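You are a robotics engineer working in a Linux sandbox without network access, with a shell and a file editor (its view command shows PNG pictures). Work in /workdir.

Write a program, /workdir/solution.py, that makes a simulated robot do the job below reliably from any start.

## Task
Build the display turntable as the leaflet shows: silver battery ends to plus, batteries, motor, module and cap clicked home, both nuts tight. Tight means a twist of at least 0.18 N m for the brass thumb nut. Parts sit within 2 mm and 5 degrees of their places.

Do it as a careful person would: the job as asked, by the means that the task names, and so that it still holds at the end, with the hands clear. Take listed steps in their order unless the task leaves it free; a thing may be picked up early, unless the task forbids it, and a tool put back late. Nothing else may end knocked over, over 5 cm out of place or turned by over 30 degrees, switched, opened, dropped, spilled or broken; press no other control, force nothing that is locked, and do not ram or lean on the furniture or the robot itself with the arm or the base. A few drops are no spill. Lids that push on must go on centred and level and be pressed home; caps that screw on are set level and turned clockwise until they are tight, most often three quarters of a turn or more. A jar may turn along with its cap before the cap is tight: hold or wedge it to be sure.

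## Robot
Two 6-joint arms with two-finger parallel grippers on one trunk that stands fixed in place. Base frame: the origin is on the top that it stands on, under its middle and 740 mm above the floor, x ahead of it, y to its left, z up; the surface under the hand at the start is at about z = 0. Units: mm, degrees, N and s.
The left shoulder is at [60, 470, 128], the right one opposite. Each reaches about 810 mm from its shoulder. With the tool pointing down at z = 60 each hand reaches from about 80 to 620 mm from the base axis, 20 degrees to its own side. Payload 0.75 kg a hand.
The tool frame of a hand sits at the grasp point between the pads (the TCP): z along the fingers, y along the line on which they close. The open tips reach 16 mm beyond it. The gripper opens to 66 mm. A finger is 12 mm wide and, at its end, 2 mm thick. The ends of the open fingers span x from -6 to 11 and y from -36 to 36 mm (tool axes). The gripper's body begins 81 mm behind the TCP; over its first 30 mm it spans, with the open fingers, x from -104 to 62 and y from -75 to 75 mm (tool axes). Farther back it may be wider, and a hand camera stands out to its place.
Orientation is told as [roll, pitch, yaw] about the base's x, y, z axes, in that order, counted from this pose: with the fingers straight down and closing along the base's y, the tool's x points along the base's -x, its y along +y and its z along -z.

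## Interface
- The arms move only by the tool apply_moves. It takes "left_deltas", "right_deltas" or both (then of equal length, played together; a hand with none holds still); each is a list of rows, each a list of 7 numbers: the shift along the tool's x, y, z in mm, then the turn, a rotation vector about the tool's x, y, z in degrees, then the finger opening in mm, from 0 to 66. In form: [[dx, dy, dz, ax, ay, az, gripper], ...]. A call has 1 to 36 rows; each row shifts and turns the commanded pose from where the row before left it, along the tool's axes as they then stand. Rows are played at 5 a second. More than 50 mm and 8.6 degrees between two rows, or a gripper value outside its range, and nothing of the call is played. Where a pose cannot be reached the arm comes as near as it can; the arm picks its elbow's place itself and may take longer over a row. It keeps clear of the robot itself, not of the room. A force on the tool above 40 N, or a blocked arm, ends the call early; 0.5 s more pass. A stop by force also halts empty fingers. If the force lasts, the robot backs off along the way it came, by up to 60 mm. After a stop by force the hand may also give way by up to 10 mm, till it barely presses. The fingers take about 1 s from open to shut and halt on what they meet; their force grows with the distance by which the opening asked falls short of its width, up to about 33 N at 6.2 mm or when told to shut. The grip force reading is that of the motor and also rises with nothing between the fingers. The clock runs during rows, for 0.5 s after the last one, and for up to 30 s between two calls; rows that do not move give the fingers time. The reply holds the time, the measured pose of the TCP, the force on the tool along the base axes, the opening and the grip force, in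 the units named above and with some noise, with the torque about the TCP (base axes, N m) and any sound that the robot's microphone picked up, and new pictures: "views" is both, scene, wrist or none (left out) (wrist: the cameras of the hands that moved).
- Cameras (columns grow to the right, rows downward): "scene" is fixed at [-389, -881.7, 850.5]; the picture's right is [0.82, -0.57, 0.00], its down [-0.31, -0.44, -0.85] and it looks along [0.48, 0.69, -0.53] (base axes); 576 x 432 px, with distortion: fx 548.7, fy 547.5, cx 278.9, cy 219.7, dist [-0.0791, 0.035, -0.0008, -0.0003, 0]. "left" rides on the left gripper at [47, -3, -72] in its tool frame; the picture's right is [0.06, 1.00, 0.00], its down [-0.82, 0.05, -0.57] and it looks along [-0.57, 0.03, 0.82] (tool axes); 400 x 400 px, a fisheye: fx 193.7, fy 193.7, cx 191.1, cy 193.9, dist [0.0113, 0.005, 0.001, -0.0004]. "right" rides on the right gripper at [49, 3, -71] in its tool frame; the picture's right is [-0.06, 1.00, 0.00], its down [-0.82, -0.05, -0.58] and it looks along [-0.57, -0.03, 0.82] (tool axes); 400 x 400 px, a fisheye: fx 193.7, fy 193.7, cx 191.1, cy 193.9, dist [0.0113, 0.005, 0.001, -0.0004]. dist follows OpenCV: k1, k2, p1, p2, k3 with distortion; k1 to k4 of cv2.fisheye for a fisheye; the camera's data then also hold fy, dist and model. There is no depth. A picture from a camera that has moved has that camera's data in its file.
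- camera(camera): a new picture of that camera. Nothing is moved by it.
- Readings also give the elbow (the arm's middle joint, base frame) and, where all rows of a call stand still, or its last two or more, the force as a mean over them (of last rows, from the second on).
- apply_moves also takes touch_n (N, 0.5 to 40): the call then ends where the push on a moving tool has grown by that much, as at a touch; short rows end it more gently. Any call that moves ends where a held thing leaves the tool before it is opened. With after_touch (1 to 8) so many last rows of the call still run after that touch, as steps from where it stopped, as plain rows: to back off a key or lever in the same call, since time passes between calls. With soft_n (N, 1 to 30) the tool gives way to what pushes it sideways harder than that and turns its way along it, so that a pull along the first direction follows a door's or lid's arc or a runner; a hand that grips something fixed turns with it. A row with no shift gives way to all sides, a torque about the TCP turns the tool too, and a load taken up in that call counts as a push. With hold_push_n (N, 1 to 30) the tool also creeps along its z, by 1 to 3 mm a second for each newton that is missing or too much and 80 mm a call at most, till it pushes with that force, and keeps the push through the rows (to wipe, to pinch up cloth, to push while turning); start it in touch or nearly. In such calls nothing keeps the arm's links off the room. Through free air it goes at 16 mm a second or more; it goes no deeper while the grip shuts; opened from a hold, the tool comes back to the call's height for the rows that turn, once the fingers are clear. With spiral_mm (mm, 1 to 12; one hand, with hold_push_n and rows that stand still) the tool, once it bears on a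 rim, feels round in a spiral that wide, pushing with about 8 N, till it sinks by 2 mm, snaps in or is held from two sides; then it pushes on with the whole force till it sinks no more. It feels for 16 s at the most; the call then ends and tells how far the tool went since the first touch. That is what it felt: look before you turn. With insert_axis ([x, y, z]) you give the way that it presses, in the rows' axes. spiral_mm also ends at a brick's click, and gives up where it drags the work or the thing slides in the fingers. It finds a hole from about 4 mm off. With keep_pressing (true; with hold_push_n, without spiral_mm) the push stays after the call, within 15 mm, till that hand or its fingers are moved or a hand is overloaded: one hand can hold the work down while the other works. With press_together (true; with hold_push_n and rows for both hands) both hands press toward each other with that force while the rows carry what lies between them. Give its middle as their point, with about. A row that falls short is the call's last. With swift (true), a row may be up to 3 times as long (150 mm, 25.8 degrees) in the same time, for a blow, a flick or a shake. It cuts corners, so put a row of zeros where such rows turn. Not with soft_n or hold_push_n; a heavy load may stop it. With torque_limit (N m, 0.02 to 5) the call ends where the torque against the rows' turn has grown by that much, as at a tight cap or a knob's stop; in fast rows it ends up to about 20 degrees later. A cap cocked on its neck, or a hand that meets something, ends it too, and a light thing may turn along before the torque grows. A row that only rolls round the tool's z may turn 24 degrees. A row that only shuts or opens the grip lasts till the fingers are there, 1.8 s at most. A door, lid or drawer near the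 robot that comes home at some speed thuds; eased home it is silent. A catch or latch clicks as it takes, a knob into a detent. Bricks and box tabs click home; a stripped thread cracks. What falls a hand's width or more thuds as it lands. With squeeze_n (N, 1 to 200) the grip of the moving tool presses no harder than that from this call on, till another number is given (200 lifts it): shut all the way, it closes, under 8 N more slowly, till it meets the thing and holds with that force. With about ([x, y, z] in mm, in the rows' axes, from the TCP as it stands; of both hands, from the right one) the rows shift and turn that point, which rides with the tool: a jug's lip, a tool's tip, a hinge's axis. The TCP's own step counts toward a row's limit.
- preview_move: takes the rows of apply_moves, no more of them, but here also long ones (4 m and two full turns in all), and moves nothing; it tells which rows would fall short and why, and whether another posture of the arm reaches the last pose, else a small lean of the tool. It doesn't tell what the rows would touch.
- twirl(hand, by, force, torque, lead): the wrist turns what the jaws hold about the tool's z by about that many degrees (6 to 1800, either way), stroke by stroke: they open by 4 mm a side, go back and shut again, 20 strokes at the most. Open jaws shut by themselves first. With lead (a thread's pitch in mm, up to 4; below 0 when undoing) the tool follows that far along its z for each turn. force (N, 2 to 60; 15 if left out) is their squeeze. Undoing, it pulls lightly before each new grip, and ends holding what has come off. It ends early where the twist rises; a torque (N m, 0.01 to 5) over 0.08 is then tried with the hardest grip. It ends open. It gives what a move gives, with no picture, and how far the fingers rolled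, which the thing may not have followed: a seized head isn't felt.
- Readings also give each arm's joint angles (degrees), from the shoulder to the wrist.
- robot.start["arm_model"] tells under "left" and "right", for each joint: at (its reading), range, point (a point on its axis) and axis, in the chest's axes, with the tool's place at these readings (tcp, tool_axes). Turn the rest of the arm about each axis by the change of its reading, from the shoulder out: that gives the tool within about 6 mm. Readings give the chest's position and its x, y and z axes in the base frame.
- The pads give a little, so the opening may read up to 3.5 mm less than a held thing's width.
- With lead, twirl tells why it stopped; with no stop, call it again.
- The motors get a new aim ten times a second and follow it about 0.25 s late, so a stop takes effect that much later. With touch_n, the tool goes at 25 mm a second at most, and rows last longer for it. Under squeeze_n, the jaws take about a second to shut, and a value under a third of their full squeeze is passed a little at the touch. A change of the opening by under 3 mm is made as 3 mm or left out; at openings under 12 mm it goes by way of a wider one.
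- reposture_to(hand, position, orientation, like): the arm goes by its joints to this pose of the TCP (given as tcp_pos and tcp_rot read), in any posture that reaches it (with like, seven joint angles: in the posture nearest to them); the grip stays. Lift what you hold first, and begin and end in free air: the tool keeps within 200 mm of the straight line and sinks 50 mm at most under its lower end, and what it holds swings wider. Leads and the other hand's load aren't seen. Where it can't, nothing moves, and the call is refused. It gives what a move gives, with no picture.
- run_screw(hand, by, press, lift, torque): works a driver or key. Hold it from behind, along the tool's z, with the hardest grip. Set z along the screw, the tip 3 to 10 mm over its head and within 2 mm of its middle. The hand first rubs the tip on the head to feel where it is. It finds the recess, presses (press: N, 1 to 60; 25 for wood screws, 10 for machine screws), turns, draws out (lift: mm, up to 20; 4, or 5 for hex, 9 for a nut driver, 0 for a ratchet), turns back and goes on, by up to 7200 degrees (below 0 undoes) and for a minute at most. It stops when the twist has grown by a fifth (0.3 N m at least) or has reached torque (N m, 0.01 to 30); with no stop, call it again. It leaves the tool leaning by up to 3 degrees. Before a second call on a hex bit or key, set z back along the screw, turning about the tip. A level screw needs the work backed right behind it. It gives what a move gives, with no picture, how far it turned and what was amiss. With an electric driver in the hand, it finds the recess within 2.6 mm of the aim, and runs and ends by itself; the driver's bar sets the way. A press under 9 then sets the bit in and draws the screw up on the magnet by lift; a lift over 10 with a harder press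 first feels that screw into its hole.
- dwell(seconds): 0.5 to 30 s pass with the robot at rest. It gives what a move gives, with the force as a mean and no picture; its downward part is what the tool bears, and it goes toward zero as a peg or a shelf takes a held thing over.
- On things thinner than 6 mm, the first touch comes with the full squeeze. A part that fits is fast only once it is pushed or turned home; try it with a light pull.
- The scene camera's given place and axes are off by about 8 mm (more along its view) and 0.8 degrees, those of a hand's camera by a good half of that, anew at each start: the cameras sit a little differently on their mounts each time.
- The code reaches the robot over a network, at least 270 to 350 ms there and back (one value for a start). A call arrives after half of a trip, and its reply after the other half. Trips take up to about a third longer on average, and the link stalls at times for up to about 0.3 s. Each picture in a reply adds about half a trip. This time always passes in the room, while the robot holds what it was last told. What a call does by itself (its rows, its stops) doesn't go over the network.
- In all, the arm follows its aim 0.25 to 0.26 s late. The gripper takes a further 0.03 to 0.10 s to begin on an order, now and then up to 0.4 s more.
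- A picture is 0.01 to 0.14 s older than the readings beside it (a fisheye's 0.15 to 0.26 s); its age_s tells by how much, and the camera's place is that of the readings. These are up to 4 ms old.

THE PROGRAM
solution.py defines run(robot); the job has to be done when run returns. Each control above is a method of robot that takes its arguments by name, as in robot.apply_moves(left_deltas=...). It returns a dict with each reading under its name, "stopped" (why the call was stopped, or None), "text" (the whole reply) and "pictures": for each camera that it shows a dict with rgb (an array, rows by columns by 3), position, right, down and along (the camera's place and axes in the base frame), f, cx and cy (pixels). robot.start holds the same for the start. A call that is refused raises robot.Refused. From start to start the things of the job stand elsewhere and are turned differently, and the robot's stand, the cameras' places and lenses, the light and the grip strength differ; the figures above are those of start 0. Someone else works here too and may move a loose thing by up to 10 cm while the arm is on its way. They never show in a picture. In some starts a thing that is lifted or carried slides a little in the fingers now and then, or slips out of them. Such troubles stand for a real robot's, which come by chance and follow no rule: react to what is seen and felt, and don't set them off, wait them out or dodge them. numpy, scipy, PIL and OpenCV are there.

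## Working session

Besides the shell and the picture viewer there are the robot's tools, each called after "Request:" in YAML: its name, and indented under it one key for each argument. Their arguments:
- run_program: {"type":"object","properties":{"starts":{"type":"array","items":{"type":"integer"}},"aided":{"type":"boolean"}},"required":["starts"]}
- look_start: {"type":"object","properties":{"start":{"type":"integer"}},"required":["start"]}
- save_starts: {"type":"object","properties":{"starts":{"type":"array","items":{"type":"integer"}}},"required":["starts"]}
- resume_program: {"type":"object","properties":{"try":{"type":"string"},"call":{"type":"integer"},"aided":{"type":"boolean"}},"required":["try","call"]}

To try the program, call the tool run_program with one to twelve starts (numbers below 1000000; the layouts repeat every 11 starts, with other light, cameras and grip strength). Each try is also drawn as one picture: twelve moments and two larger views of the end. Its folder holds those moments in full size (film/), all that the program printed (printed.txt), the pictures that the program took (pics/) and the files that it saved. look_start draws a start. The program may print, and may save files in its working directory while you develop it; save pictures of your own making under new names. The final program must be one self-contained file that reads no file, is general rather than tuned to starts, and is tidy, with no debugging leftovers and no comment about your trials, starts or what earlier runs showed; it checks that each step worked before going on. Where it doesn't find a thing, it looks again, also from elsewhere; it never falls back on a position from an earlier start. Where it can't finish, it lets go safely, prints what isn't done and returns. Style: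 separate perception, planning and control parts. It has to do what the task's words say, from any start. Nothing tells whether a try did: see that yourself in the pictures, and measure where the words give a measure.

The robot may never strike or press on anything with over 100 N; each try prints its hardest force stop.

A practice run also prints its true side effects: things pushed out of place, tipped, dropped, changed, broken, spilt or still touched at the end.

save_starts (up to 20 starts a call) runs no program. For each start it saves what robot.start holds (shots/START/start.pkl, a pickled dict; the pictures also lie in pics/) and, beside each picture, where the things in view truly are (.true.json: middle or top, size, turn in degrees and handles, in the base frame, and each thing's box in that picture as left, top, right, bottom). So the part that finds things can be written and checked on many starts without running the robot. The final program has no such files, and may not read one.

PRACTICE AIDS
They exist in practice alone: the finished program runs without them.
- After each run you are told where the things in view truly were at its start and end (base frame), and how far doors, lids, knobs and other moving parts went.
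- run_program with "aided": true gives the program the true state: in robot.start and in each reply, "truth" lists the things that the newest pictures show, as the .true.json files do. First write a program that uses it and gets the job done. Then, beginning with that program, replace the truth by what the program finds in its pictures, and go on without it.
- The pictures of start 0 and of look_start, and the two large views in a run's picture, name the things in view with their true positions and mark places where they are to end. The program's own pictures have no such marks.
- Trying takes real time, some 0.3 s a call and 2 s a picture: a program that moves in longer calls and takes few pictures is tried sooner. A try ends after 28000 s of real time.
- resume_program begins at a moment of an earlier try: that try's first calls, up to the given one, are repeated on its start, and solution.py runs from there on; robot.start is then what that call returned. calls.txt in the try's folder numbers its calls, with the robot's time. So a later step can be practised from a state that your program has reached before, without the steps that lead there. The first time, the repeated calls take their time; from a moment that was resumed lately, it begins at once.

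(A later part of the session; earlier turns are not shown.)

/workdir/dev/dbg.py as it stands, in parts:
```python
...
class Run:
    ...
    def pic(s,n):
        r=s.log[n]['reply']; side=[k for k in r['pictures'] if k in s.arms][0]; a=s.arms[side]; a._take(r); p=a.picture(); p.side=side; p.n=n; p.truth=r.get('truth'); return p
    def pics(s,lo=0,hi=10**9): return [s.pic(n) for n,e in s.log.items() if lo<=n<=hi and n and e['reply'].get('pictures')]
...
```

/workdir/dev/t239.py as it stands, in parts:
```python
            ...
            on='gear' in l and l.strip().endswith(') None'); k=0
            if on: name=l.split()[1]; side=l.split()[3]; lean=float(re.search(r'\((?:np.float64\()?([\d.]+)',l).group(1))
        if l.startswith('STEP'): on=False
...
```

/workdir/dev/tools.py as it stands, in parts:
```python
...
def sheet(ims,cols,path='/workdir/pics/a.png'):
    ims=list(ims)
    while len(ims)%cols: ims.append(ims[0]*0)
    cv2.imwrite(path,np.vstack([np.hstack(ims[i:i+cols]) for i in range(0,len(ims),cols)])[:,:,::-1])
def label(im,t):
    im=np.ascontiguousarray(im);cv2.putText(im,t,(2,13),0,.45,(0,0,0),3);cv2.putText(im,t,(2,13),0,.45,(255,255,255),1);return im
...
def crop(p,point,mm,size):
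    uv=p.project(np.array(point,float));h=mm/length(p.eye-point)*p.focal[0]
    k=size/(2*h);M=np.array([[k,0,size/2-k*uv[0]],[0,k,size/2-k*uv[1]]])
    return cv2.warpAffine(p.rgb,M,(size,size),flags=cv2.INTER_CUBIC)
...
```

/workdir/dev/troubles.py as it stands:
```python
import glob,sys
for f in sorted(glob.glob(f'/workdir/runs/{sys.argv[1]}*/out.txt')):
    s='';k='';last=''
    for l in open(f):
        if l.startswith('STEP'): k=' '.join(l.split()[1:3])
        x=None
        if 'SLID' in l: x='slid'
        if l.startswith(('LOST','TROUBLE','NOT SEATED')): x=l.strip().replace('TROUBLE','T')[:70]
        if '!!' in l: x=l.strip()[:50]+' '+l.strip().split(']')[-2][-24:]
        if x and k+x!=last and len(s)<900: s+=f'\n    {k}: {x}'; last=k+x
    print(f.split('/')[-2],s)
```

Request:
run_program:
  starts: [103,104,105,106,107,108,109,110,111,112,113,114]
  aided: true

```text
start 103: the program ran to its end; ended at 1925 s after 977 calls; force stops 0; side effects: none; picture: runs/046_start103/film.png
truly, at the start (base frame, mm): white gear middle [349.0, -186.0, 17.0], turned -80.0 degrees; yellow gear middle [168.0, -155.0, 17.0], turned -155.0 degrees; blue gear middle [226.0, -228.0, 17.0], turned -72.0 degrees; red drive gear middle [317.0, -301.0, 39.0], turned 100.0 degrees; clear top plate middle [373.0, 335.0, 18.0], turned -90.0 degrees; steel ball middle [267.0, 452.0, 17.0], turned -16.0 degrees; steel ball middle [163.0, 95.0, 17.0], turned 37.0 degrees; steel ball middle [239.0, 294.0, 17.0], turned -116.0 degrees; black platter middle [451.0, -330.0, 19.0], turned 169.0 degrees; green battery middle [164.0, 203.0, 17.0], turned 8.0 degrees; green battery middle [134.0, 153.0, 7.0], turned -92.0 degrees; brass thumb nut middle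 [242.0, 185.0, 17.0], turned -114.0 degrees; brass thumb nut middle [187.0, -8.0, 17.0], turned -135.0 degrees; round motor middle [188.0, 346.0, 22.0], turned 131.0 degrees; speed module middle [212.0, 467.0, 16.0], turned 78.0 degrees; silver centre cap middle [450.0, -198.0, 17.0], turned -35.0 degrees
truly, at the end (base frame, mm): yellow gear middle [311.0, 4.0, 52.0], turned 160.0 degrees; red drive gear middle [313.0, 59.0, 84.0], turned 132.0 degrees; clear top plate middle [313.0, 59.0, 76.0], turned -91.0 degrees; steel ball middle [287.0, 105.0, 80.0], turned -123.0 degrees; steel ball middle [286.0, 14.0, 80.0], turned 122.0 degrees; steel ball middle [364.0, 59.0, 80.0], turned -87.0 degrees; black platter middle [313.0, 59.0, 95.0], turned -138.0 degrees; brass thumb nut middle [255.0, 138.0, 79.0], turned -124.0 degrees; brass thumb nut middle [370.0, -20.0, 79.0], turned -158.0 degrees; silver centre cap middle [313.0, 59.0, 111.0], turned -64.0 degrees; yellow paint bottle middle [331.0, -644.0, 41.0], turned -90.0 degrees; small colour cup middle [389.0, -644.0, 24.0], turned -90.0 degrees; needle oil bottle middle [275.0, -644.0, 31.0], turned -90.0 degrees; green paint bottle middle [331.0, -702.0, 41.0], turned -90.0 degrees; cleaner bottle middle [331.0, -760.0, 44.0], turned -90.0 degrees; airbrush middle [267.0, -770.0, 17.0], turned -90.0 degrees
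Trying again: the ball is not where it was seen.

start 104: the program ran to its end; ended at 2230 s after 1289 calls; force stops 0; side effects: none; picture: runs/046_start104/film.png
truly, at the start (base frame, mm): white gear middle [243.0, -73.0, 17.0], turned -168.0 degrees; yellow gear middle [208.0, -146.0, 15.0], turned -131.0 degrees; blue gear middle [337.0, -271.0, 17.0], turned -20.0 degrees; red drive gear middle [351.0, -141.0, 39.0], turned -39.0 degrees; clear top plate middle [460.0, 339.0, 18.0], turned 178.0 degrees; steel ball middle [260.0, 63.0, 17.0], turned -13.0 degrees; steel ball middle [314.0, 145.0, 17.0], turned 155.0 degrees; steel ball middle [346.0, 161.0, 17.0], turned 14.0 degrees; black platter middle [505.0, -367.0, 19.0], turned 18.0 degrees; green battery middle [280.0, 284.0, 17.0], turned -148.0 degrees; green battery middle [214.0, 396.0, 17.0], turned -137.0 degrees; brass thumb nut middle [237.0, 263.0, 17.0], turned -41.0 degrees; brass thumb nut middle [214.0, 159.0, 17.0], turned 102.0 degrees; round motor middle [250.0, 100.0, 22.0], turned -91.0 degrees; speed module middle [278.0, 423.0, 9.0], turned -3.0 degrees; silver centre cap middle [265.0, -400.0, 11.0], turned -20.0 degrees
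truly, at the end (base frame, mm): white gear middle [335.0, -30.0, 47.0], turned -169.0 degrees; yellow gear middle [362.0, -44.0, 52.0], turned 176.0 degrees; red drive gear middle [363.0, 10.0, 84.0], turned -26.0 degrees; clear top plate middle [363.0, 11.0, 76.0], turned -90.0 degrees; steel ball middle [416.0, 11.0, 80.0], turned 31.0 degrees; steel ball middle [338.0, -34.0, 80.0], turned 168.0 degrees; steel ball middle [338.0, 55.0, 80.0], turned -3.0 degrees; black platter middle [364.0, 11.0, 95.0], turned 64.0 degrees; brass thumb nut middle [421.0, -68.0, 79.0], turned -142.0 degrees; brass thumb nut middle [305.0, 88.0, 79.0], turned 59.0 degrees; silver centre cap middle [363.0, 10.0, 111.0], turned 113.0 degrees; yellow paint bottle middle [381.0, -694.0, 41.0], turned -90.0 degrees; needle oil bottle middle [325.0, -694.0, 31.0], turned -90.0 degrees; small colour cup middle [439.0, -694.0, 24.0], turned -90.0 degrees; green paint bottle middle [381.0, -752.0, 41.0], turned -90.0 degrees; cleaner bottle middle [381.0, -810.0, 44.0], turned -90.0 degrees
Trying again: the yellow gear has moved.
Trying again: the yellow gear is not where it was seen.
Trying again: the ball cannot be put there as it is held.

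start 105: the program ran to its end; ended at 1983 s after 1438 calls; force stops 0; side effects: none; picture: runs/046_start105/film.png
truly, at the start (base frame, mm): white gear middle [205.0, -433.0, 17.0], turned 127.0 degrees; yellow gear middle [234.0, -191.0, 17.0], turned 45.0 degrees; blue gear middle [213.0, -310.0, 17.0], turned -90.0 degrees; red drive gear middle [342.0, -391.0, 39.0], turned -25.0 degrees; clear top plate middle [373.0, 235.0, 18.0], turned -90.0 degrees; steel ball middle [278.0, 359.0, 17.0], turned -75.0 degrees; steel ball middle [152.0, -33.0, 7.0], turned 77.0 degrees; black platter middle [368.0, -265.0, 19.0], turned -90.0 degrees; green battery middle [209.0, 267.0, 17.0], turned 175.0 degrees; green battery middle [225.0, 334.0, 17.0], turned 92.0 degrees; brass thumb nut middle [305.0, 97.0, 17.0], turned -41.0 degrees; brass thumb nut middle [200.0, -119.0, 17.0], turned 120.0 degrees; round motor middle [185.0, 88.0, 22.0], turned 16.0 degrees; speed module middle [179.0, 174.0, 19.0], turned 167.0 degrees; silver centre cap middle [457.0, -413.0, 17.0], turned 50.0 degrees; turntable chassis middle [313.0, -40.0, 47.0], turned -90.0 degrees
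truly, at the end (base frame, mm): white gear middle [284.0, -80.0, 47.0], turned 173.0 degrees; yellow gear middle [311.0, -94.0, 52.0], turned 45.0 degrees; red drive gear middle [312.0, -40.0, 84.0], turned 20.0 degrees; clear top plate middle [313.0, -40.0, 76.0], turned -91.0 degrees; steel ball middle [287.0, 4.0, 80.0], turned -90.0 degrees; steel ball middle [286.0, -85.0, 80.0], turned 15.0 degrees; steel ball middle [365.0, -42.0, 80.0], turned 93.0 degrees; black platter middle [312.0, -40.0, 95.0], turned -72.0 degrees; brass thumb nut middle [255.0, 39.0, 79.0], turned -73.0 degrees; brass thumb nut middle [370.0, -118.0, 79.0], turned 126.0 degrees; silver centre cap middle [312.0, -40.0, 111.0], turned 95.0 degrees; yellow paint bottle middle [331.0, -744.0, 41.0], turned -90.0 degrees; needle oil bottle middle [275.0, -744.0, 31.0], turned -90.0 degrees; small colour cup middle [389.0, -744.0, 24.0], turned -90.0 degrees; green paint bottle middle [331.0, -802.0, 41.0], turned -90.0 degrees

start 106: the program ran to its end; ended at 2701 s after 1416 calls; force stops 0; side effects: none; picture: runs/046_start106/film.png
truly, at the start (base frame, mm): white gear middle [270.0, -298.0, 15.0], turned -121.0 degrees; yellow gear middle [224.0, -137.0, 17.0], turned -127.0 degrees; blue gear middle [257.0, -219.0, 17.0], turned -113.0 degrees; red drive gear middle [401.0, -243.0, 39.0], turned 79.0 degrees; clear top plate middle [493.0, 419.0, 18.0], turned -173.0 degrees; steel ball middle [252.0, 285.0, 17.0], turned 171.0 degrees; steel ball middle [220.0, 277.0, 17.0], turned 20.0 degrees; steel ball middle [240.0, 30.0, 17.0], turned 88.0 degrees; black platter middle [418.0, -115.0, 19.0], turned -90.0 degrees; green battery middle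 [304.0, 553.0, 7.0], turned -148.0 degrees; green battery middle [309.0, 425.0, 17.0], turned -6.0 degrees; brass thumb nut middle [220.0, 323.0, 17.0], turned -65.0 degrees; brass thumb nut middle [278.0, -47.0, 17.0], turned -43.0 degrees; round motor middle [219.0, 453.0, 22.0], turned 105.0 degrees; speed module middle [361.0, 249.0, 19.0], turned -105.0 degrees; silver centre cap middle [496.0, -242.0, 17.0], turned -69.0 degrees
truly, at the end (base frame, mm): yellow gear middle [362.0, 56.0, 52.0], turned -129.0 degrees; clear top plate middle [363.0, 110.0, 76.0], turned -90.0 degrees; black platter middle [363.0, 111.0, 95.0], turned -26.0 degrees; brass thumb nut middle [304.0, 189.0, 79.0], turned -89.0 degrees; brass thumb nut middle [421.0, 33.0, 79.0], turned -49.0 degrees; silver centre cap middle [363.0, 111.0, 111.0], turned 6.0 degrees; yellow paint bottle middle [381.0, -594.0, 41.0], turned -90.0 degrees; needle oil bottle middle [325.0, -594.0, 31.0], turned -90.0 degrees; small colour cup middle [439.0, -594.0, 24.0], turned -90.0 degrees; green paint bottle middle [381.0, -652.0, 41.0], turned -90.0 degrees; cleaner bottle middle [381.0, -710.0, 44.0], turned -90.0 degrees; airbrush middle [318.0, -720.0, 17.0], turned -90.0 degrees; airbrush project board middle [461.0, -710.0, 5.0], turned -90.0 degrees; red paint bottle middle [381.0, -768.0, 41.0], turned -90.0 degrees; turntable chassis middle [363.0, 111.0, 47.0], turned -90.0 degrees; turntable project board middle [363.0, 110.0, 7.0], turned -90.0 degrees
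Trying again: the white gear does not go into its place.
Trying again: the red gear does not go into its place.
Trying again: no way to grip the ball is free.

start 107: the program ran to its end; ended at 2056 s after 1188 calls; force stops 0; side effects: none; picture: runs/046_start107/film.png
truly, at the start (base frame, mm): white gear middle [286.0, -273.0, 17.0], turned 76.0 degrees; yellow gear middle [202.0, -33.0, 14.0], turned 154.0 degrees; blue gear middle [508.0, -254.0, 17.0], turned -112.0 degrees; red drive gear middle [382.0, -266.0, 39.0], turned 158.0 degrees; clear top plate middle [496.0, 440.0, 18.0], turned 3.0 degrees; steel ball middle [235.0, 426.0, 17.0], turned 172.0 degrees; steel ball middle [113.0, 144.0, 7.0], turned -82.0 degrees; steel ball middle [206.0, 240.0, 7.0], turned 117.0 degrees; black platter middle [347.0, -72.0, 19.0], turned 88.0 degrees; green battery middle [325.0, 249.0, 17.0], turned 3.0 degrees; green battery middle [251.0, 567.0, 7.0], turned 168.0 degrees; brass thumb nut middle [217.0, 186.0, 17.0], turned 124.0 degrees; brass thumb nut middle [285.0, 370.0, 17.0], turned -91.0 degrees; round motor middle [258.0, 259.0, 22.0], turned 104.0 degrees; speed module middle [228.0, 315.0, 19.0], turned -50.0 degrees; silver centre cap middle [271.0, -208.0, 17.0], turned -104.0 degrees
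truly, at the end (base frame, mm): clear top plate middle [363.0, 110.0, 76.0], turned -90.0 degrees; black platter middle [363.0, 111.0, 95.0], turned 140.0 degrees; brass thumb nut middle [305.0, 189.0, 79.0], turned 108.0 degrees; brass thumb nut middle [420.0, 33.0, 79.0], turned -141.0 degrees; silver centre cap middle [363.0, 111.0, 111.0], turned -59.0 degrees; yellow paint bottle middle [381.0, -594.0, 41.0], turned -90.0 degrees; needle oil bottle middle [325.0, -594.0, 31.0], turned -90.0 degrees; small colour cup middle [439.0, -594.0, 24.0], turned -90.0 degrees; green paint bottle middle [381.0, -652.0, 41.0], turned -90.0 degrees; cleaner bottle middle [381.0, -710.0, 44.0], turned -90.0 degrees; airbrush middle [318.0, -720.0, 17.0], turned -90.0 degrees; airbrush project board middle [461.0, -710.0, 5.0], turned -90.0 degrees; red paint bottle middle [381.0, -768.0, 41.0], turned -90.0 degrees; turntable chassis middle [362.0, 111.0, 47.0], turned -90.0 degrees; airbrush caddy middle [552.0, -710.0, 21.0], turned -90.0 degrees; turntable project board middle [363.0, 110.0, 7.0], turned -90.0 degrees

start 108: the program ran to its end; ended at 2236 s after 1079 calls; force stops 0; side effects: none; picture: runs/046_start108/film.png
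truly, at the start (base frame, mm): white gear middle [284.0, -236.0, 17.0], turned 71.0 degrees; yellow gear middle [240.0, 6.0, 17.0], turned 96.0 degrees; blue gear middle [226.0, -135.0, 17.0], turned 89.0 degrees; red drive gear middle [356.0, -302.0, 37.0], turned 174.0 degrees; clear top plate middle [423.0, 385.0, 18.0], turned -90.0 degrees; steel ball middle [335.0, 241.0, 17.0], turned 148.0 degrees; steel ball middle [204.0, 87.0, 7.0], turned -14.0 degrees; steel ball middle [301.0, 235.0, 17.0], turned 162.0 degrees; black platter middle [418.0, -115.0, 19.0], turned -90.0 degrees; green battery middle [325.0, 470.0, 17.0], turned -81.0 degrees; green battery middle [223.0, 292.0, 17.0], turned 152.0 degrees; brass thumb nut middle [311.0, -20.0, 17.0], turned 33.0 degrees; brass thumb nut middle [205.0, 202.0, 12.0], turned 66.0 degrees; round motor middle [233.0, 354.0, 22.0], turned 126.0 degrees; speed module middle [207.0, 438.0, 16.0], turned -44.0 degrees; silver centre cap middle [434.0, -278.0, 17.0], turned -104.0 degrees
truly, at the end (base frame, mm): white gear middle [335.0, 70.0, 47.0], turned 86.0 degrees; yellow gear middle [361.0, 56.0, 52.0], turned 97.0 degrees; blue gear middle [380.0, 80.0, 57.0], turned 114.0 degrees; clear top plate middle [363.0, 110.0, 76.0], turned -91.0 degrees; steel ball middle [337.0, 66.0, 80.0], turned -28.0 degrees; black platter middle [363.0, 111.0, 95.0], turned 29.0 degrees; brass thumb nut middle [305.0, 188.0, 79.0], turned 51.0 degrees; brass thumb nut middle [421.0, 32.0, 79.0], turned 141.0 degrees; speed module middle [417.0, 131.0, 29.0], turned -90.0 degrees; silver centre cap middle [363.0, 110.0, 111.0], turned -21.0 degrees; yellow paint bottle middle [381.0, -594.0, 41.0], turned -90.0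 degrees; needle oil bottle middle [325.0, -594.0, 31.0], turned -90.0 degrees; green paint bottle middle [381.0, -652.0, 41.0], turned -90.0 degrees; cleaner bottle middle [381.0, -710.0, 44.0], turned -90.0 degrees; airbrush middle [318.0, -720.0, 17.0], turned -90.0 degrees; airbrush project board middle [461.0, -710.0, 5.0], turned -90.0 degrees

start 109: the program ran to its end; ended at 2118 s after 1047 calls; force stops 0; side effects: none; picture: runs/046_start109/film.png
truly, at the start (base frame, mm): white gear middle [266.0, -382.0, 17.0], turned -93.0 degrees; yellow gear middle [181.0, -132.0, 17.0], turned -110.0 degrees; blue gear middle [171.0, -275.0, 17.0], turned -70.0 degrees; red drive gear middle [358.0, -399.0, 39.0], turned -70.0 degrees; clear top plate middle [360.0, 353.0, 18.0], turned 95.0 degrees; steel ball middle [438.0, 225.0, 17.0], turned -39.0 degrees; steel ball middle [270.0, 102.0, 17.0], turned 60.0 degrees; steel ball middle [232.0, 105.0, 17.0], turned 136.0 degrees; black platter middle [388.0, -279.0, 19.0], turned -179.0 degrees; green battery middle [211.0, 161.0, 17.0], turned 38.0 degrees; green battery middle [375.0, 206.0, 17.0], turned -89.0 degrees; brass thumb nut middle [165.0, 32.0, 17.0], turned -81.0 degrees; brass thumb nut middle [245.0, -262.0, 17.0], turned -60.0 degrees; round motor middle [309.0, 154.0, 22.0], turned 24.0 degrees; speed module middle [154.0, 198.0, 15.0], turned 169.0 degrees; silver centre cap middle [434.0, -413.0, 17.0], turned 171.0 degrees
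truly, at the end (base frame, mm): white gear middle [284.0, -80.0, 47.0], turned -62.0 degrees; yellow gear middle [311.0, -95.0, 52.0], turned -126.0 degrees; red drive gear middle [313.0, -40.0, 84.0], turned -31.0 degrees; clear top plate middle [313.0, -40.0, 76.0], turned -90.0 degrees; steel ball middle [288.0, -85.0, 80.0], turned -40.0 degrees; steel ball middle [286.0, 5.0, 80.0], turned 133.0 degrees; steel ball middle [364.0, -40.0, 80.0], turned 167.0 degrees; black platter middle [312.0, -40.0, 95.0], turned -122.0 degrees; brass thumb nut middle [255.0, 38.0, 79.0], turned -92.0 degrees; brass thumb nut middle [370.0, -118.0, 79.0], turned -81.0 degrees; silver centre cap middle [313.0, -40.0, 111.0], turned -144.0 degrees; yellow paint bottle middle [331.0, -744.0, 41.0], turned -90.0 degrees; small colour cup middle [389.0, -744.0, 24.0], turned -90.0 degrees; needle oil bottle middle [275.0, -744.0, 31.0], turned -90.0 degrees; green paint bottle middle [331.0, -802.0, 41.0], turned -90.0 degrees
Trying again: the ball does not go into its place.

start 110: the program ran to its end; ended at 2387 s after 1157 calls; force stops 0; side effects: none; picture: runs/046_start110/film.png
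truly, at the start (base frame, mm): white gear middle [213.0, -245.0, 17.0], turned -90.0 degrees; yellow gear middle [210.0, -42.0, 17.0], turned 170.0 degrees; blue gear middle [283.0, -176.0, 17.0], turned 153.0 degrees; red drive gear middle [288.0, -263.0, 39.0], turned -123.0 degrees; clear top plate middle [373.0, 385.0, 18.0], turned -90.0 degrees; steel ball middle [249.0, 297.0, 17.0], turned 125.0 degrees; steel ball middle [262.0, 229.0, 17.0], turned -174.0 degrees; steel ball middle [180.0, 25.0, 17.0], turned -162.0 degrees; black platter middle [468.0, -258.0, 18.0], turned -87.0 degrees; green battery middle [209.0, 522.0, 7.0], turned -12.0 degrees; green battery middle [189.0, 285.0, 17.0], turned -1.0 degrees; brass thumb nut middle [241.0, 411.0, 17.0], turned -171.0 degrees; brass thumb nut middle [183.0, 188.0, 17.0], turned -92.0 degrees; round motor middle [224.0, 340.0, 22.0], turned 77.0 degrees; speed module middle [158.0, 120.0, 17.0], turned -134.0 degrees; silver centre cap middle [476.0, -141.0, 11.0], turned 87.0 degrees
truly, at the end (base frame, mm): red drive gear middle [313.0, 110.0, 84.0], turned -78.0 degrees; clear top plate middle [313.0, 111.0, 76.0], turned -90.0 degrees; black platter middle [312.0, 110.0, 95.0], turned -75.0 degrees; brass thumb nut middle [255.0, 188.0, 79.0], turned 115.0 degrees; brass thumb nut middle [371.0, 32.0, 79.0], turned -129.0 degrees; silver centre cap middle [243.0, -46.0, 21.0], turned -80.0 degrees; yellow paint bottle middle [331.0, -594.0, 41.0], turned -90.0 degrees; needle oil bottle middle [275.0, -594.0, 31.0], turned -90.0 degrees; small colour cup middle [389.0, -594.0, 24.0], turned -90.0 degrees; green paint bottle middle [331.0, -652.0, 41.0], turned -90.0 degrees; cleaner bottle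 middle [331.0, -710.0, 44.0], turned -90.0 degrees; airbrush middle [268.0, -720.0, 17.0], turned -90.0 degrees; airbrush project board middle [411.0, -710.0, 5.0], turned -90.0 degrees; red paint bottle middle [331.0, -768.0, 41.0], turned -90.0 degrees; airbrush caddy middle [502.0, -710.0, 21.0], turned -90.0 degrees; turntable chassis middle [313.0, 110.0, 47.0], turned -90.0 degrees
Trying again: the fingers missed the battery.
Trying again: the ball is not where it was seen.
Trying again: the cap has moved.
Trying again: the cap has moved.
Trying again: the cap is not where it was seen.
Trying again: the cap has moved.
Trying again: the cap is not where it was seen.
Trying again: the cap is not where it was seen.
Trying again: the right arm finds no clear way to [193. -49.  58.].
Trying again: the cap is not where it was seen.
>CAP_S or TR[0]>CAP_T: raise RuntimeError('DEV CAP')
                                             ^^^^^^^^^^^^^^^^^^^^^^^^^^^^^
RuntimeError: DEV CAP

start 111: the program ran to its end; ended at 2211 s after 1080 calls; force stops 0; side effects: none; picture: runs/046_start111/film.png
truly, at the start (base frame, mm): white gear middle [517.0, -288.0, 16.0], turned 86.0 degrees; yellow gear middle [225.0, -63.0, 17.0], turned 19.0 degrees; blue gear middle [228.0, -137.0, 17.0], turned -9.0 degrees; red drive gear middle [382.0, -257.0, 39.0], turned -45.0 degrees; clear top plate middle [423.0, 385.0, 18.0], turned -90.0 degrees; steel ball middle [202.0, 93.0, 7.0], turned 99.0 degrees; steel ball middle [246.0, 240.0, 17.0], turned -90.0 degrees; steel ball middle [238.0, 303.0, 17.0], turned 110.0 degrees; black platter middle [418.0, -115.0, 19.0], turned -90.0 degrees; green battery middle [308.0, 249.0, 17.0], turned 150.0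 degrees; green battery middle [203.0, 197.0, 7.0], turned -88.0 degrees; brass thumb nut middle [257.0, 140.0, 17.0], turned -126.0 degrees; brass thumb nut middle [288.0, -100.0, 17.0], turned 127.0 degrees; round motor middle [247.0, 410.0, 22.0], turned -13.0 degrees; speed module middle [241.0, 18.0, 19.0], turned 39.0 degrees; silver centre cap middle [319.0, -154.0, 17.0], turned 151.0 degrees
truly, at the end (base frame, mm): clear top plate middle [363.0, 110.0, 76.0], turned -90.0 degrees; black platter middle [363.0, 110.0, 95.0], turned 27.0 degrees; brass thumb nut middle [305.0, 188.0, 79.0], turned 163.0 degrees; brass thumb nut middle [421.0, 32.0, 79.0], turned 133.0 degrees; silver centre cap middle [363.0, 110.0, 111.0], turned -148.0 degrees; yellow paint bottle middle [381.0, -594.0, 41.0], turned -90.0 degrees; needle oil bottle middle [325.0, -594.0, 31.0], turned -90.0 degrees; small colour cup middle [439.0, -594.0, 24.0], turned -90.0 degrees; green paint bottle middle [381.0, -652.0, 41.0], turned -90.0 degrees; cleaner bottle middle [381.0, -710.0, 44.0], turned -90.0 degrees; airbrush middle [317.0, -720.0, 17.0], turned -90.0 degrees; airbrush project board middle [461.0, -710.0, 5.0], turned -90.0 degrees; red paint bottle middle [381.0, -768.0, 41.0], turned -90.0 degrees; turntable chassis middle [363.0, 110.0, 47.0], turned -90.0 degrees; turntable project board middle [363.0, 110.0, 7.0], turned -90.0 degrees; airbrush caddy middle [552.0, -710.0, 21.0], turned -90.0 degrees
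Trying again: the battery has moved.
Trying again: the battery is not where it was seen.

start 112: the program ran to its end; ended at 2140 s after 1008 calls; force stops 0; side effects: none; picture: runs/046_start112/film.png
truly, at the start (base frame, mm): white gear middle [272.0, -208.0, 17.0], turned -14.0 degrees; yellow gear middle [217.0, -131.0, 17.0], turned 87.0 degrees; blue gear middle [443.0, -332.0, 17.0], turned 150.0 degrees; red drive gear middle [358.0, -348.0, 39.0], turned -90.0 degrees; clear top plate middle [423.0, 285.0, 18.0], turned -90.0 degrees; steel ball middle [302.0, 315.0, 17.0], turned -150.0 degrees; steel ball middle [247.0, 137.0, 17.0], turned 128.0 degrees; steel ball middle [66.0, 220.0, 7.0], turned -81.0 degrees; black platter middle [418.0, -215.0, 19.0], turned -90.0 degrees; green battery middle [248.0, 458.0, 7.0], turned -1.0 degrees; green battery middle [255.0, 355.0, 17.0], turned -90.0 degrees; brass thumb nut middle [206.0, 75.0, 11.0], turned -21.0 degrees; brass thumb nut middle [205.0, -209.0, 11.0], turned 115.0 degrees; round motor middle [286.0, 229.0, 22.0], turned -134.0 degrees; speed module middle [383.0, 417.0, 16.0], turned 77.0 degrees; silver centre cap middle [501.0, -401.0, 11.0], turned 76.0 degrees
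truly, at the end (base frame, mm): white gear middle [336.0, -30.0, 47.0], turned 0.0 degrees; yellow gear middle [363.0, -44.0, 52.0], turned 85.0 degrees; red drive gear middle [364.0, 11.0, 84.0], turned -51.0 degrees; clear top plate middle [363.0, 11.0, 76.0], turned -89.0 degrees; steel ball middle [338.0, -34.0, 80.0], turned -179.0 degrees; steel ball middle [336.0, 56.0, 80.0], turned 80.0 degrees; steel ball middle [415.0, 13.0, 80.0], turned -56.0 degrees; black platter middle [363.0, 11.0, 95.0], turned -51.0 degrees; brass thumb nut middle [423.0, -67.0, 79.0], turned 53.0 degrees; brass thumb nut middle [304.0, 88.0, 79.0], turned -34.0 degrees; silver centre cap middle [364.0, 11.0, 111.0], turned -149.0 degrees; yellow paint bottle middle [381.0, -694.0, 41.0], turned -90.0 degrees; needle oil bottle middle [325.0, -694.0, 31.0], turned -90.0 degrees; small colour cup middle [439.0, -694.0, 24.0], turned -90.0 degrees; green paint bottle middle [381.0, -752.0, 41.0], turned -90.0 degrees; cleaner bottle middle [381.0, -810.0, 44.0], turned -90.0 degrees
Trying again: the motor is not where it was seen.
Trying again: the left arm stopped: stopped in row 4 (left hand): the held thing left the tool; the commanded pose is now the measured one.
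Trying again: no way to grip the top plate is free.
Trying again: no way to grip the top plate is free.

start 113: the program ran to its end; ended at 2114 s after 1454 calls; force stops 0; side effects: none; picture: runs/046_start113/film.png
truly, at the start (base frame, mm): white gear middle [213.0, -395.0, 17.0], turned -90.0 degrees; yellow gear middle [207.0, -180.0, 17.0], turned 25.0 degrees; blue gear middle [235.0, -311.0, 17.0], turned -5.0 degrees; red drive gear middle [476.0, -430.0, 36.0], turned 32.0 degrees; clear top plate middle [433.0, 306.0, 18.0], turned -171.0 degrees; steel ball middle [203.0, 112.0, 17.0], turned -179.0 degrees; steel ball middle [401.0, 193.0, 17.0], turned -162.0 degrees; black platter middle [368.0, -265.0, 19.0], turned -90.0 degrees; green battery middle [229.0, 351.0, 17.0], turned -179.0 degrees; green battery middle [191.0, 273.0, 19.0], turned 26.0 degrees; brass thumb nut middle [308.0, 148.0, 17.0], turned 23.0 degrees; brass thumb nut middle [273.0, 104.0, 17.0], turned -88.0 degrees; round motor middle [222.0, 172.0, 22.0], turned 51.0 degrees; speed module middle [174.0, 72.0, 19.0], turned -123.0 degrees; silver centre cap middle [332.0, -388.0, 17.0], turned 36.0 degrees; turntable chassis middle [313.0, -40.0, 47.0], turned -90.0 degrees
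truly, at the end (base frame, mm): white gear middle [285.0, -80.0, 47.0], turned -60.0 degrees; yellow gear middle [312.0, -95.0, 52.0], turned 25.0 degrees; red drive gear middle [313.0, -40.0, 84.0], turned 88.0 degrees; clear top plate middle [314.0, -41.0, 76.0], turned -90.0 degrees; steel ball middle [287.0, -85.0, 80.0], turned 30.0 degrees; steel ball middle [366.0, -41.0, 80.0], turned 75.0 degrees; steel ball middle [288.0, 5.0, 80.0], turned -177.0 degrees; black platter middle [313.0, -40.0, 95.0], turned -93.0 degrees; brass thumb nut middle [255.0, 38.0, 79.0], turned -34.0 degrees; brass thumb nut middle [371.0, -119.0, 79.0], turned -3.0 degrees; silver centre cap middle [313.0, -40.0, 112.0], turned 80.0 degrees; yellow paint bottle middle [331.0, -744.0, 41.0], turned -90.0 degrees; small colour cup middle [389.0, -744.0, 24.0], turned -90.0 degrees; needle oil bottle middle [275.0, -744.0, 31.0], turned -90.0 degrees; green paint bottle middle [331.0, -802.0, 41.0], turned -90.0 degrees; turntable chassis middle [313.0, -40.0, 47.0], turned -90.0 degrees

start 114: the program ran to its end; ended at 2004 s after 1015 calls; force stops 0; side effects: none; picture: runs/046_start114/film.png
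truly, at the start (base frame, mm): white gear middle [349.0, -186.0, 17.0], turned -80.0 degrees; yellow gear middle [168.0, -155.0, 17.0], turned -155.0 degrees; blue gear middle [226.0, -228.0, 17.0], turned -72.0 degrees; red drive gear middle [317.0, -301.0, 39.0], turned 100.0 degrees; clear top plate middle [373.0, 335.0, 18.0], turned -90.0 degrees; steel ball middle [267.0, 452.0, 17.0], turned -16.0 degrees; steel ball middle [163.0, 95.0, 17.0], turned 37.0 degrees; steel ball middle [239.0, 294.0, 17.0], turned -116.0 degrees; black platter middle [451.0, -330.0, 19.0], turned 169.0 degrees; green battery middle [164.0, 203.0, 17.0], turned 9.0 degrees; green battery middle [134.0, 153.0, 7.0], turned -92.0 degrees; brass thumb nut middle [242.0, 185.0, 17.0], turned -114.0 degrees; brass thumb nut middle [187.0, -8.0, 17.0], turned -134.0 degrees; round motor middle [188.0, 346.0, 22.0], turned 131.0 degrees; speed module middle [212.0, 467.0, 16.0], turned 78.0 degrees; silver centre cap middle [451.0, -197.0, 17.0], turned -35.0 degrees
truly, at the end (base frame, mm): white gear middle [284.0, 20.0, 47.0], turned -64.0 degrees; yellow gear middle [311.0, 5.0, 52.0], turned -170.0 degrees; red drive gear middle [313.0, 59.0, 84.0], turned 135.0 degrees; clear top plate middle [313.0, 59.0, 76.0], turned -91.0 degrees; steel ball middle [286.0, 14.0, 80.0], turned -61.0 degrees; steel ball middle [366.0, 58.0, 80.0], turned 82.0 degrees; steel ball middle [287.0, 105.0, 80.0], turned 4.0 degrees; black platter middle [312.0, 59.0, 95.0], turned -135.0 degrees; green battery middle [293.0, 120.0, 31.0], turned -91.0 degrees; brass thumb nut middle [255.0, 138.0, 79.0], turned -143.0 degrees; brass thumb nut middle [370.0, -19.0, 79.0], turned -146.0 degrees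; round motor middle [276.0, 50.0, 33.0], turned 146.0 degrees; silver centre cap middle [313.0, 59.0, 111.0], turned -68.0 degrees; yellow paint bottle middle [331.0, -644.0, 41.0], turned -90.0 degrees; small colour cup middle [389.0, -644.0, 24.0], turned -90.0 degrees; needle oil bottle middle [275.0, -644.0, 31.0], turned -90.0 degrees
```

```bash
cd /workdir/dev; cp -r ../src ../src_v15; python3 troubles.py 046 | grep -v "the torque" | cut -c1-200; grep -n "inspect\|TROUBLE\|PLAN\|track\|hole\|strays\|tight\|closed\|pic " ../runs/046_start110/out.txt | sed -n '/cap/,$p' | tail -60 | sed 's/np.float64//g' | cut -c1-260
```

```text
046_start103 
    10 nut: !! 719 ['stopped in row 10 (right hand): the torqu  [382.87 -13.24  93.46
    11 ball: T the ball is not where it was seen
046_start104 
    5 yellow: T the yellow gear has moved
    5 yellow: T the yellow gear is not where it was seen
    10 nut: !! 988 ['stopped in row 10 (right hand): the torqu  [414.89 -78.7   93.91
    11 ball: T the ball cannot be put there as it is held
046_start105 
    10 nut: !! 1021 ['stopped in row 8 (right hand): the torqu [ 387.84 -110.32   94.17
046_start106 
    4 white: slid
    4 white: T the white gear does not go into its place
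    7 red: T the red gear does not go into its place
    12 ball: T no way to grip the ball is free
046_start107 
046_start108 
    6 blue: slid
046_start109 
    11 ball: T the ball does not go into its place
046_start110 
    1 battery: T the fingers missed the battery
    13 ball: T the ball is not where it was seen
    15 cap: T the cap has moved
    15 cap: T the cap is not where it was seen
    15 cap: T the cap has moved
    15 cap: T the cap is not where it was seen
    15 cap: T the right arm finds no clear way to [193. -49.  58.]
    15 cap: slid
    15 cap: T the cap is not where it was seen
046_start111 
    0 battery: T the battery has moved
    0 battery: T the battery is not where it was seen
    14 platter: slid
046_start112 
    3 motor: T the motor is not where it was seen
    8 top: slid
    8 top: !! 492 ['stopped in row 4 (left hand): the held th  [359.57   9.03 159.96
    8 top: T the left arm stopped: stopped in row 4 (left hand): the held thing l
    8 top: LOST top plate [359.57   9.03 159.96] [3.09 1.09 0.  ]
    8 top: T no way to grip the top plate is free
046_start113 
    9 nut: !! 1113 ['stopped in row 10 (left hand): the torqu  [256.76  35.96  94.39
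    10 nut: !! 1234 ['stopped in row 8 (right hand): the torqu [ 371.77 -121.9    91.7 
046_start114 
741:  inspect right [('cap', [471.3, -140.6, -1.7], 10, (0.38))]
742:  strays [([463.0, -141.0, 11.0], 99, (0.46)), ([477.0, -141.0, 9.0], 81, (0.45)), ([477.0, -141.0, 9.0], 81, (0.45))]
743:  hole 13.00 [34.57 40.6  50.17]
744:PLAN cap right 31.52 (106.0, 22) (array([231.05, -39.64,  22.54]), 99.27782830986565)
745:  track [ 1.79 -1.4  -0.32  0.15  0.12  0.  ] 0.48 0.38 81
753:  track [-0.88  0.61 -0.05  0.02 -0.55 -0.  ] 0.37 0.30 81
755:  closed 20.50 [-2.59 -2.96  2.61]
757:    pic 1087 held [-4.7  -0.11  6.51] tilt 99.44 w 20.50 [([240.0, -44.0, 51.0], 97)] 
768:  inspect right []
769:  strays [([245.0, -45.0, 23.0], 106, (0.37)), ([232.0, -46.0, 21.0], 74, (0.36)), ([245.0, -44.0, 24.0], 106, (0.36))]
770:  hole 94.33 [92.87 94.97 97.5 ]
771:PLAN cap right 15.22 (106.0, 22) (array([237.64, -38.95,  23.08]), 102.0)
772:  track [ 2.93  0.17 -0.33 -0.41  0.16 -0.  ] 0.35 0.28 81
773:TROUBLE the cap has moved
774:  inspect right []
775:  strays [([232.0, -47.0, 18.0], 76, (0.38)), ([245.0, -45.0, 21.0], 104, (0.38)), ([232.0, -47.0, 18.0], 77, (0.38))]
776:  hole 96.00 [95.1  96.63 97.67]
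777:PLAN cap right 15.84 (104.0, 22) (array([188.91,  -8.68,  22.73]), 102.0)
778:  track [ 2.    0.29 -0.29  0.01 -0.13  0.  ] 0.35 0.28 82
779:TROUBLE the cap has moved
780:  inspect right []
781:  strays [([251.0, -31.0, 116.0], 67, (0.38)), ([251.0, -31.0, 116.0], 66, (0.38)), ([254.0, -20.0, 117.0], 79, (0.38))]
782:TROUBLE the cap is not where it was seen
783:  inspect right []
784:  strays [([239.0, -44.0, 34.0], 175, (0.38)), ([246.0, -43.0, 18.0], 101, (0.38)), ([233.0, -43.0, 16.0], 79, (0.38))]
785:  hole 125.67 [104.73 112.5  124.5 ]
786:  hole 116.00 [101.87 119.1  128.17]
787:PLAN cap right 5.11 (0.0, 22) (array([187., -15.,  10.]), 0.0)
788:  track [ 0.04  0.18  0.02  0.03 -0.16 -0.  ] 0.18 0.15 80
789:TROUBLE the cap has moved
790:  inspect left [('cap', [237.5, -46.2, 11.0], 0, (0.37))]
791:  strays [([244.0, 14.0, 19.0], 82, (0.4)), ([229.0, -44.0, 21.0], 95, (0.39)), ([242.0, -43.0, 22.0], 85, (0.38))]
792:TROUBLE the cap is not where it was seen
793:  inspect left [('cap', [237.4, -43.9, 11.1], 0, (0.37))]
794:  strays [([242.0, -48.0, 19.0], 86, (0.52)), ([242.0, -48.0, 19.0], 86, (0.52)), ([229.0, -50.0, 20.0], 94, (0.52))]
795:TROUBLE the cap is not where it was seen
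796:  inspect right []
797:  strays [([245.0, -46.0, 22.0], 99, (0.37)), ([232.0, -48.0, 19.0], 80, (0.37)), ([245.0, -46.0, 22.0], 100, (0.37))]
798:  hole 109.67 [106.13 109.97 114.  ]
799:PLAN cap right 12.65 (71.0, 22) (array([196.04, -45.  ,  14.6 ]), 25.999999999999996)
800:  track [ 2.86  1.33  0.15 -0.34 -0.31  0.  ] 0.44 0.35 81
806:  track [-0.37 -0.25  0.1  -0.38 -0.12  0.  ] 0.56 0.45 80
808:  closed 20.50 [-1.43 -4.56  1.78]
809:  tight travel 15.00 [229.1  -48.93  58.29] [192.56 -48.72  58.49] 1085.22 20.68 11.25
810:TROUBLE the right arm finds no clear way to [193. -49.  58.]
814:    pic 1137 held [-8.7   0.19 15.98] tilt 90.88 w 20.50 [([241.0, -48.0, 68.0], 86)] 
817:    pic 1139 held [-8.7   0.19 15.98] tilt 98.64 w 20.50 [([241.0, -45.0, 65.0], 94)] 
826:  inspect right []
827:  strays [([248.0, -44.0, 23.0], 106, (0.35)), ([236.0, -47.0, 19.0], 74, (0.35)), ([236.0, -47.0, 19.0], 74, (0.35))]
828:  strays [([232.0, -48.0, 23.0], 101, (0.38)), ([245.0, -46.0, 20.0], 79, (0.38)), ([237.0, -42.0, 26.0], 86, (0.38))]
829:TROUBLE the cap is not where it was seen
851:    part = self.scout.inspect(arm, part)
852:  File "solution.py", line 2229, in inspect
```

```bash
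cd /workdir/dev; cat tools.py | head -60; sed -n 757,800p ../runs/046_start110/out.txt | grep -v "strays\|inspect" | cut -c1-150 | head -16; python3 - <<'E'
from dbg import *
R=Run('046_start110',1070,1160)
for p in R.pics(1070,1160): print(p.n,p.side,p.eye.round(),[(t['centre'],t['tilt'],t['yaw']) for t in p.truth if 'cap' in t['name']])
E
```

```text
from lib import *
import lib, rec, pickle, time
np.set_printoptions(precision=2,suppress=True,linewidth=200)
class Fake:
    def __init__(s,start): s.start=start
def pictures_of(log):
    """arms, [(side, Picture, entry)]"""
    arms={s:Arm(Fake(log[0]['reply']),s) for s in('left','right')};out=[]
    for e in log:
        r=e['reply']
        if not r or 'left_tcp_pos' not in r: continue
        for s,c in r['pictures'].items():
            if s in arms:
                a=arms[s];a._take(r);out.append((s,Picture(c,a.joints,a.width,a.calibration),e))
    return arms,out
def draw(p,items,k=3,crop=True,size=None,pad=25):
    im=cv2.resize(p.rgb,None,fx=k,fy=k,interpolation=cv2.INTER_CUBIC);U=[]
    for it,col in zip(items,[(255,0,255),(0,255,0),(0,255,255),(255,255,0)]*9):
        sh,fr=it[:2];c=visible_contour(sh,fr,p,it[2] if len(it)>2 else ());uv=p.project(carry(fr,c[0]));U.append(uv)
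        for a in uv: cv2.circle(im,tuple(((a+.5)*k-.5).round().astype(int)),1 if k>4 else 0,col,-1)
    if crop and len(U[0]):
        m=(U[0].min(0)+U[0].max(0))/2*k;h=int((np.ptp(U[0],axis=0).max()/2+pad)*k)
        im=cv2.getRectSubPix(im,(2*h,2*h),(float(round(m[0]))+.5,float(round(m[1]))+.5))
    return cv2.resize(im,(size,size),interpolation=cv2.INTER_AREA) if size else im
def sheet(ims,cols,path='/workdir/pics/a.png'):
    ims=list(ims)
    while len(ims)%cols: ims.append(ims[0]*0)
    cv2.imwrite(path,np.vstack([np.hstack(ims[i:i+cols]) for i in range(0,len(ims),cols)])[:,:,::-1])
def label(im,t):
    im=np.ascontiguousarray(im);cv2.putText(im,t,(2,13),0,.45,(0,0,0),3);cv2.putText(im,t,(2,13),0,.45,(255,255,255),1);return im
def calibrated(run):
    """arms, pictures with the note of their call; calibration redone from 'calib' pictures"""
    import os
    log=rec.read(run);arms,P=pictures_of(log)
    notes={e['n']:e for e in log if e['name'].startswith('note')}
    cache=f'/workdir/dev/cal_{run}.pkl'
    if os.path.exists(cache): vals=pickle.load(open(cache,'rb'))
    else:
        vals={}
        for side,a in arms.items():
            c=a.calibration;ps=[(p,e) for s,p,e in P if s==side]
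            f=find_fingers(ps[0][0]);c.add_fingers(ps[0][0],f);c.solve()
            for p,e in ps:
                if notes.get(e['n'],{}).get('name')!='note:calib': continue
                p.locate(c)
                f=(c.chassis_views and search_chassis(p,[c.chassis])) or search_chassis(p,chassis_guesses(p))
                if f: c.add_chassis(p,f);c.solve()
            vals[side]=c.values
        pickle.dump(vals,open(cache,'wb'))
    out=[]
    for s,a in arms.items(): a.calibration.adopt(vals[s])
    for s,p,e in P:
        p.locate(arms[s].calibration);p.side=s;p.n=e['n'];n=notes.get(e['n'],{})
        p.tag=n.get('name','note:')[5:];p.thing=n.get('args',{}).get('thing');p.truth=e['reply'].get('truth');out.append(p)
    return arms,out
def crop(p,point,mm,size):
    uv=p.project(np.array(point,float));h=mm/length(p.eye-point)*p.focal[0]
    k=size/(2*h);M=np.array([[k,0,size/2-k*uv[0]],[0,k,size/2-k*uv[1]]])
    return cv2.warpAffine(p.rgb,M,(size,size),flags=cv2.INTER_CUBIC)
def uncache(ps):
    pic 1087 held [-4.7  -0.11  6.51] tilt 99.44 w 20.50 [([240.0, -44.0, 51.0], 97)] 
     glide [ 1.09 -0.32 15.61] [-0.17 -0.16  0.51] [0.7 0.9 1.8] 0 
     glide [ 0.87 -0.23 12.98] [-0.28 -0.07  0.52] [-0.2 -1.6  2.5] 0 
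     glide [ 0.37 -0.61 11.2 ] [-0.26 -0.17  0.53] [0.9 0.  1.6] 0 
     glide [-0.57  0.61  9.  ] [-0.16 -0.15  0.53] [1.9 0.8 2.8] 0 
     glide [-0.69  0.48  5.96] [-0.36 -0.07  0.55] [-0.6 -0.5  1.8] 0 
     glide [-0.1   1.01  4.69] [-0.15 -0.14  0.55] [-0.6  1.   2.5] 0 
     glide [-0.6  -0.4   2.27] [-0.35 -0.16  0.57] [1.2 2.8 2.4] 0 
     glide [-0.41 -0.9   0.05] [0.   0.   0.01] [0.2 1.4 1.7] 0 
     glide [-0.32 -0.76 -1.02] [ 0.21 -0.07  0.02] [0.7 1.2 2.9] 0 
     glide [-0.22 -0.66 -1.52] [ 0.21 -0.07  0.02] [1.6 3.2 7.5] 0.30 
  hole 94.33 [92.87 94.97 97.5 ]
PLAN cap right 15.22 (106.0, 22) (array([237.64, -38.95,  23.08]), 102.0)
  track [ 2.93  0.17 -0.33 -0.41  0.16 -0.  ] 0.35 0.28 81
TROUBLE the cap has moved
  hole 96.00 [95.1  96.63 97.67]
1070 right [ 380. -149.  115.] [([476.0, -141.0, 11.0], 90, 87.0)]
1072 right [ 511. -143.  154.] [([476.0, -141.0, 11.0], 90, 87.0)]
1082 right [ 510. -147.   95.] [([476.0, -141.0, 11.0], 90, 87.0)]
1084 right [ 510. -147.   94.] [([476.0, -142.0, 11.0], 90, 91.0)]
1085 right [ 511. -146.  123.] [([477.0, -142.0, 41.0], 90, 91.0)]
1087 right [189. -48. 129.] [([240.0, -44.0, 51.0], 97, -87.0)]
1102 right [188. -48. 170.] [([240.0, -47.0, 21.0], 85, -80.0)]
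1103 right [240. -88. 164.] [([240.0, -47.0, 21.0], 85, -80.0)]
1104 right [159. -57. 122.] [([240.0, -47.0, 21.0], 85, -80.0)]
1105 right [186. -49. 154.] [([240.0, -47.0, 21.0], 85, -80.0)]
1106 right [192. -46. 177.] [([240.0, -47.0, 21.0], 85, -80.0)]
1107 right [244. -87. 168.] [([240.0, -47.0, 21.0], 85, -80.0)]
1108 right [160. -59. 131.] [([240.0, -47.0, 21.0], 85, -80.0)]
1109 right [194. -82. 144.] [([240.0, -47.0, 21.0], 85, -80.0)]
1110 right [197. -57. 179.] [([240.0, -47.0, 21.0], 85, -80.0)]
1111 right [249. -88. 165.] [([240.0, -47.0, 21.0], 85, -80.0)]
1112 right [252. -79. 274.] [([240.0, -47.0, 21.0], 85, -80.0)]
1113 right [208. -37. 262.] [([240.0, -47.0, 21.0], 85, -80.0)]
1114 right [206. -76. 165.] [([240.0, -47.0, 21.0], 85, -80.0)]
1116 left [216.  -1. 189.] [([240.0, -47.0, 21.0], 85, -80.0)]
1117 left [276. -21. 174.] [([240.0, -47.0, 21.0], 85, -80.0)]
1118 left [283.  41. 176.] [([240.0, -47.0, 21.0], 85, -80.0)]
1119 left [222.  46. 198.] [([240.0, -47.0, 21.0], 85, -80.0)]
1121 right [215. -92. 177.] [([240.0, -47.0, 21.0], 85, -80.0)]
1122 right [275. -75. 164.] [([240.0, -47.0, 21.0], 85, -80.0)]
1123 right [159. -53. 125.] [([240.0, -47.0, 21.0], 85, -80.0)]
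1124 right [153. -50. 113.] [([240.0, -47.0, 21.0], 85, -80.0)]
1132 right [152. -53.  70.] [([240.0, -47.0, 21.0], 85, -80.0)]
1134 right [152. -53.  69.] [([240.0, -47.0, 21.0], 85, -80.0)]
1135 right [152. -53.  99.] [([240.0, -48.0, 50.0], 85, -80.0)]
1136 right [153. -52.  99.] [([242.0, -46.0, 52.0], 86, -81.0)]
1137 right [152. -54. 115.] [([241.0, -48.0, 68.0], 86, -81.0)]
1138 right [147. -51.  87.] [([242.0, -45.0, 51.0], 94, -85.0)]
1139 right [146. -51. 101.] [([241.0, -45.0, 65.0], 94, -84.0)]
1152 right [191. -47. 180.] [([243.0, -46.0, 21.0], 85, -80.0)]
1153 right [241. -88. 164.] [([243.0, -46.0, 21.0], 85, -80.0)]
1154 right [192.  -4. 207.] [([243.0, -46.0, 21.0], 85, -80.0)]
1155 right [204. -99. 212.] [([243.0, -46.0, 21.0], 85, -80.0)]
1156 right [290. -54. 220.] [([243.0, -46.0, 21.0], 85, -80.0)]
```

```bash
cd /workdir/dev; cat > t241.py <<'E'
from dbg import *
R=Run('046_start110',1060,1160)
w=R.w(15); ims=[]
for n in (1068,1069,1070,1084,1102,1103,1104,1105,1116,1117,1123,1124,1132,1134,1135):
    try: p=R.pic(n)
    except Exception: continue
    t=[t for t in p.truth if 'cap' in t['name']][0]
    C=[t for t in R.pic(1102).truth if 'chassis' in t['name']]
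    pt=np.array(t['centre'])+(w.chassis[:3,3]-(313,110,0))*(1,1,0)
    ims.append(label(crop(p,pt,28,260),str(n)))
sheet(ims,5)
E
python3 t241.py
```

```text
(no output)
```

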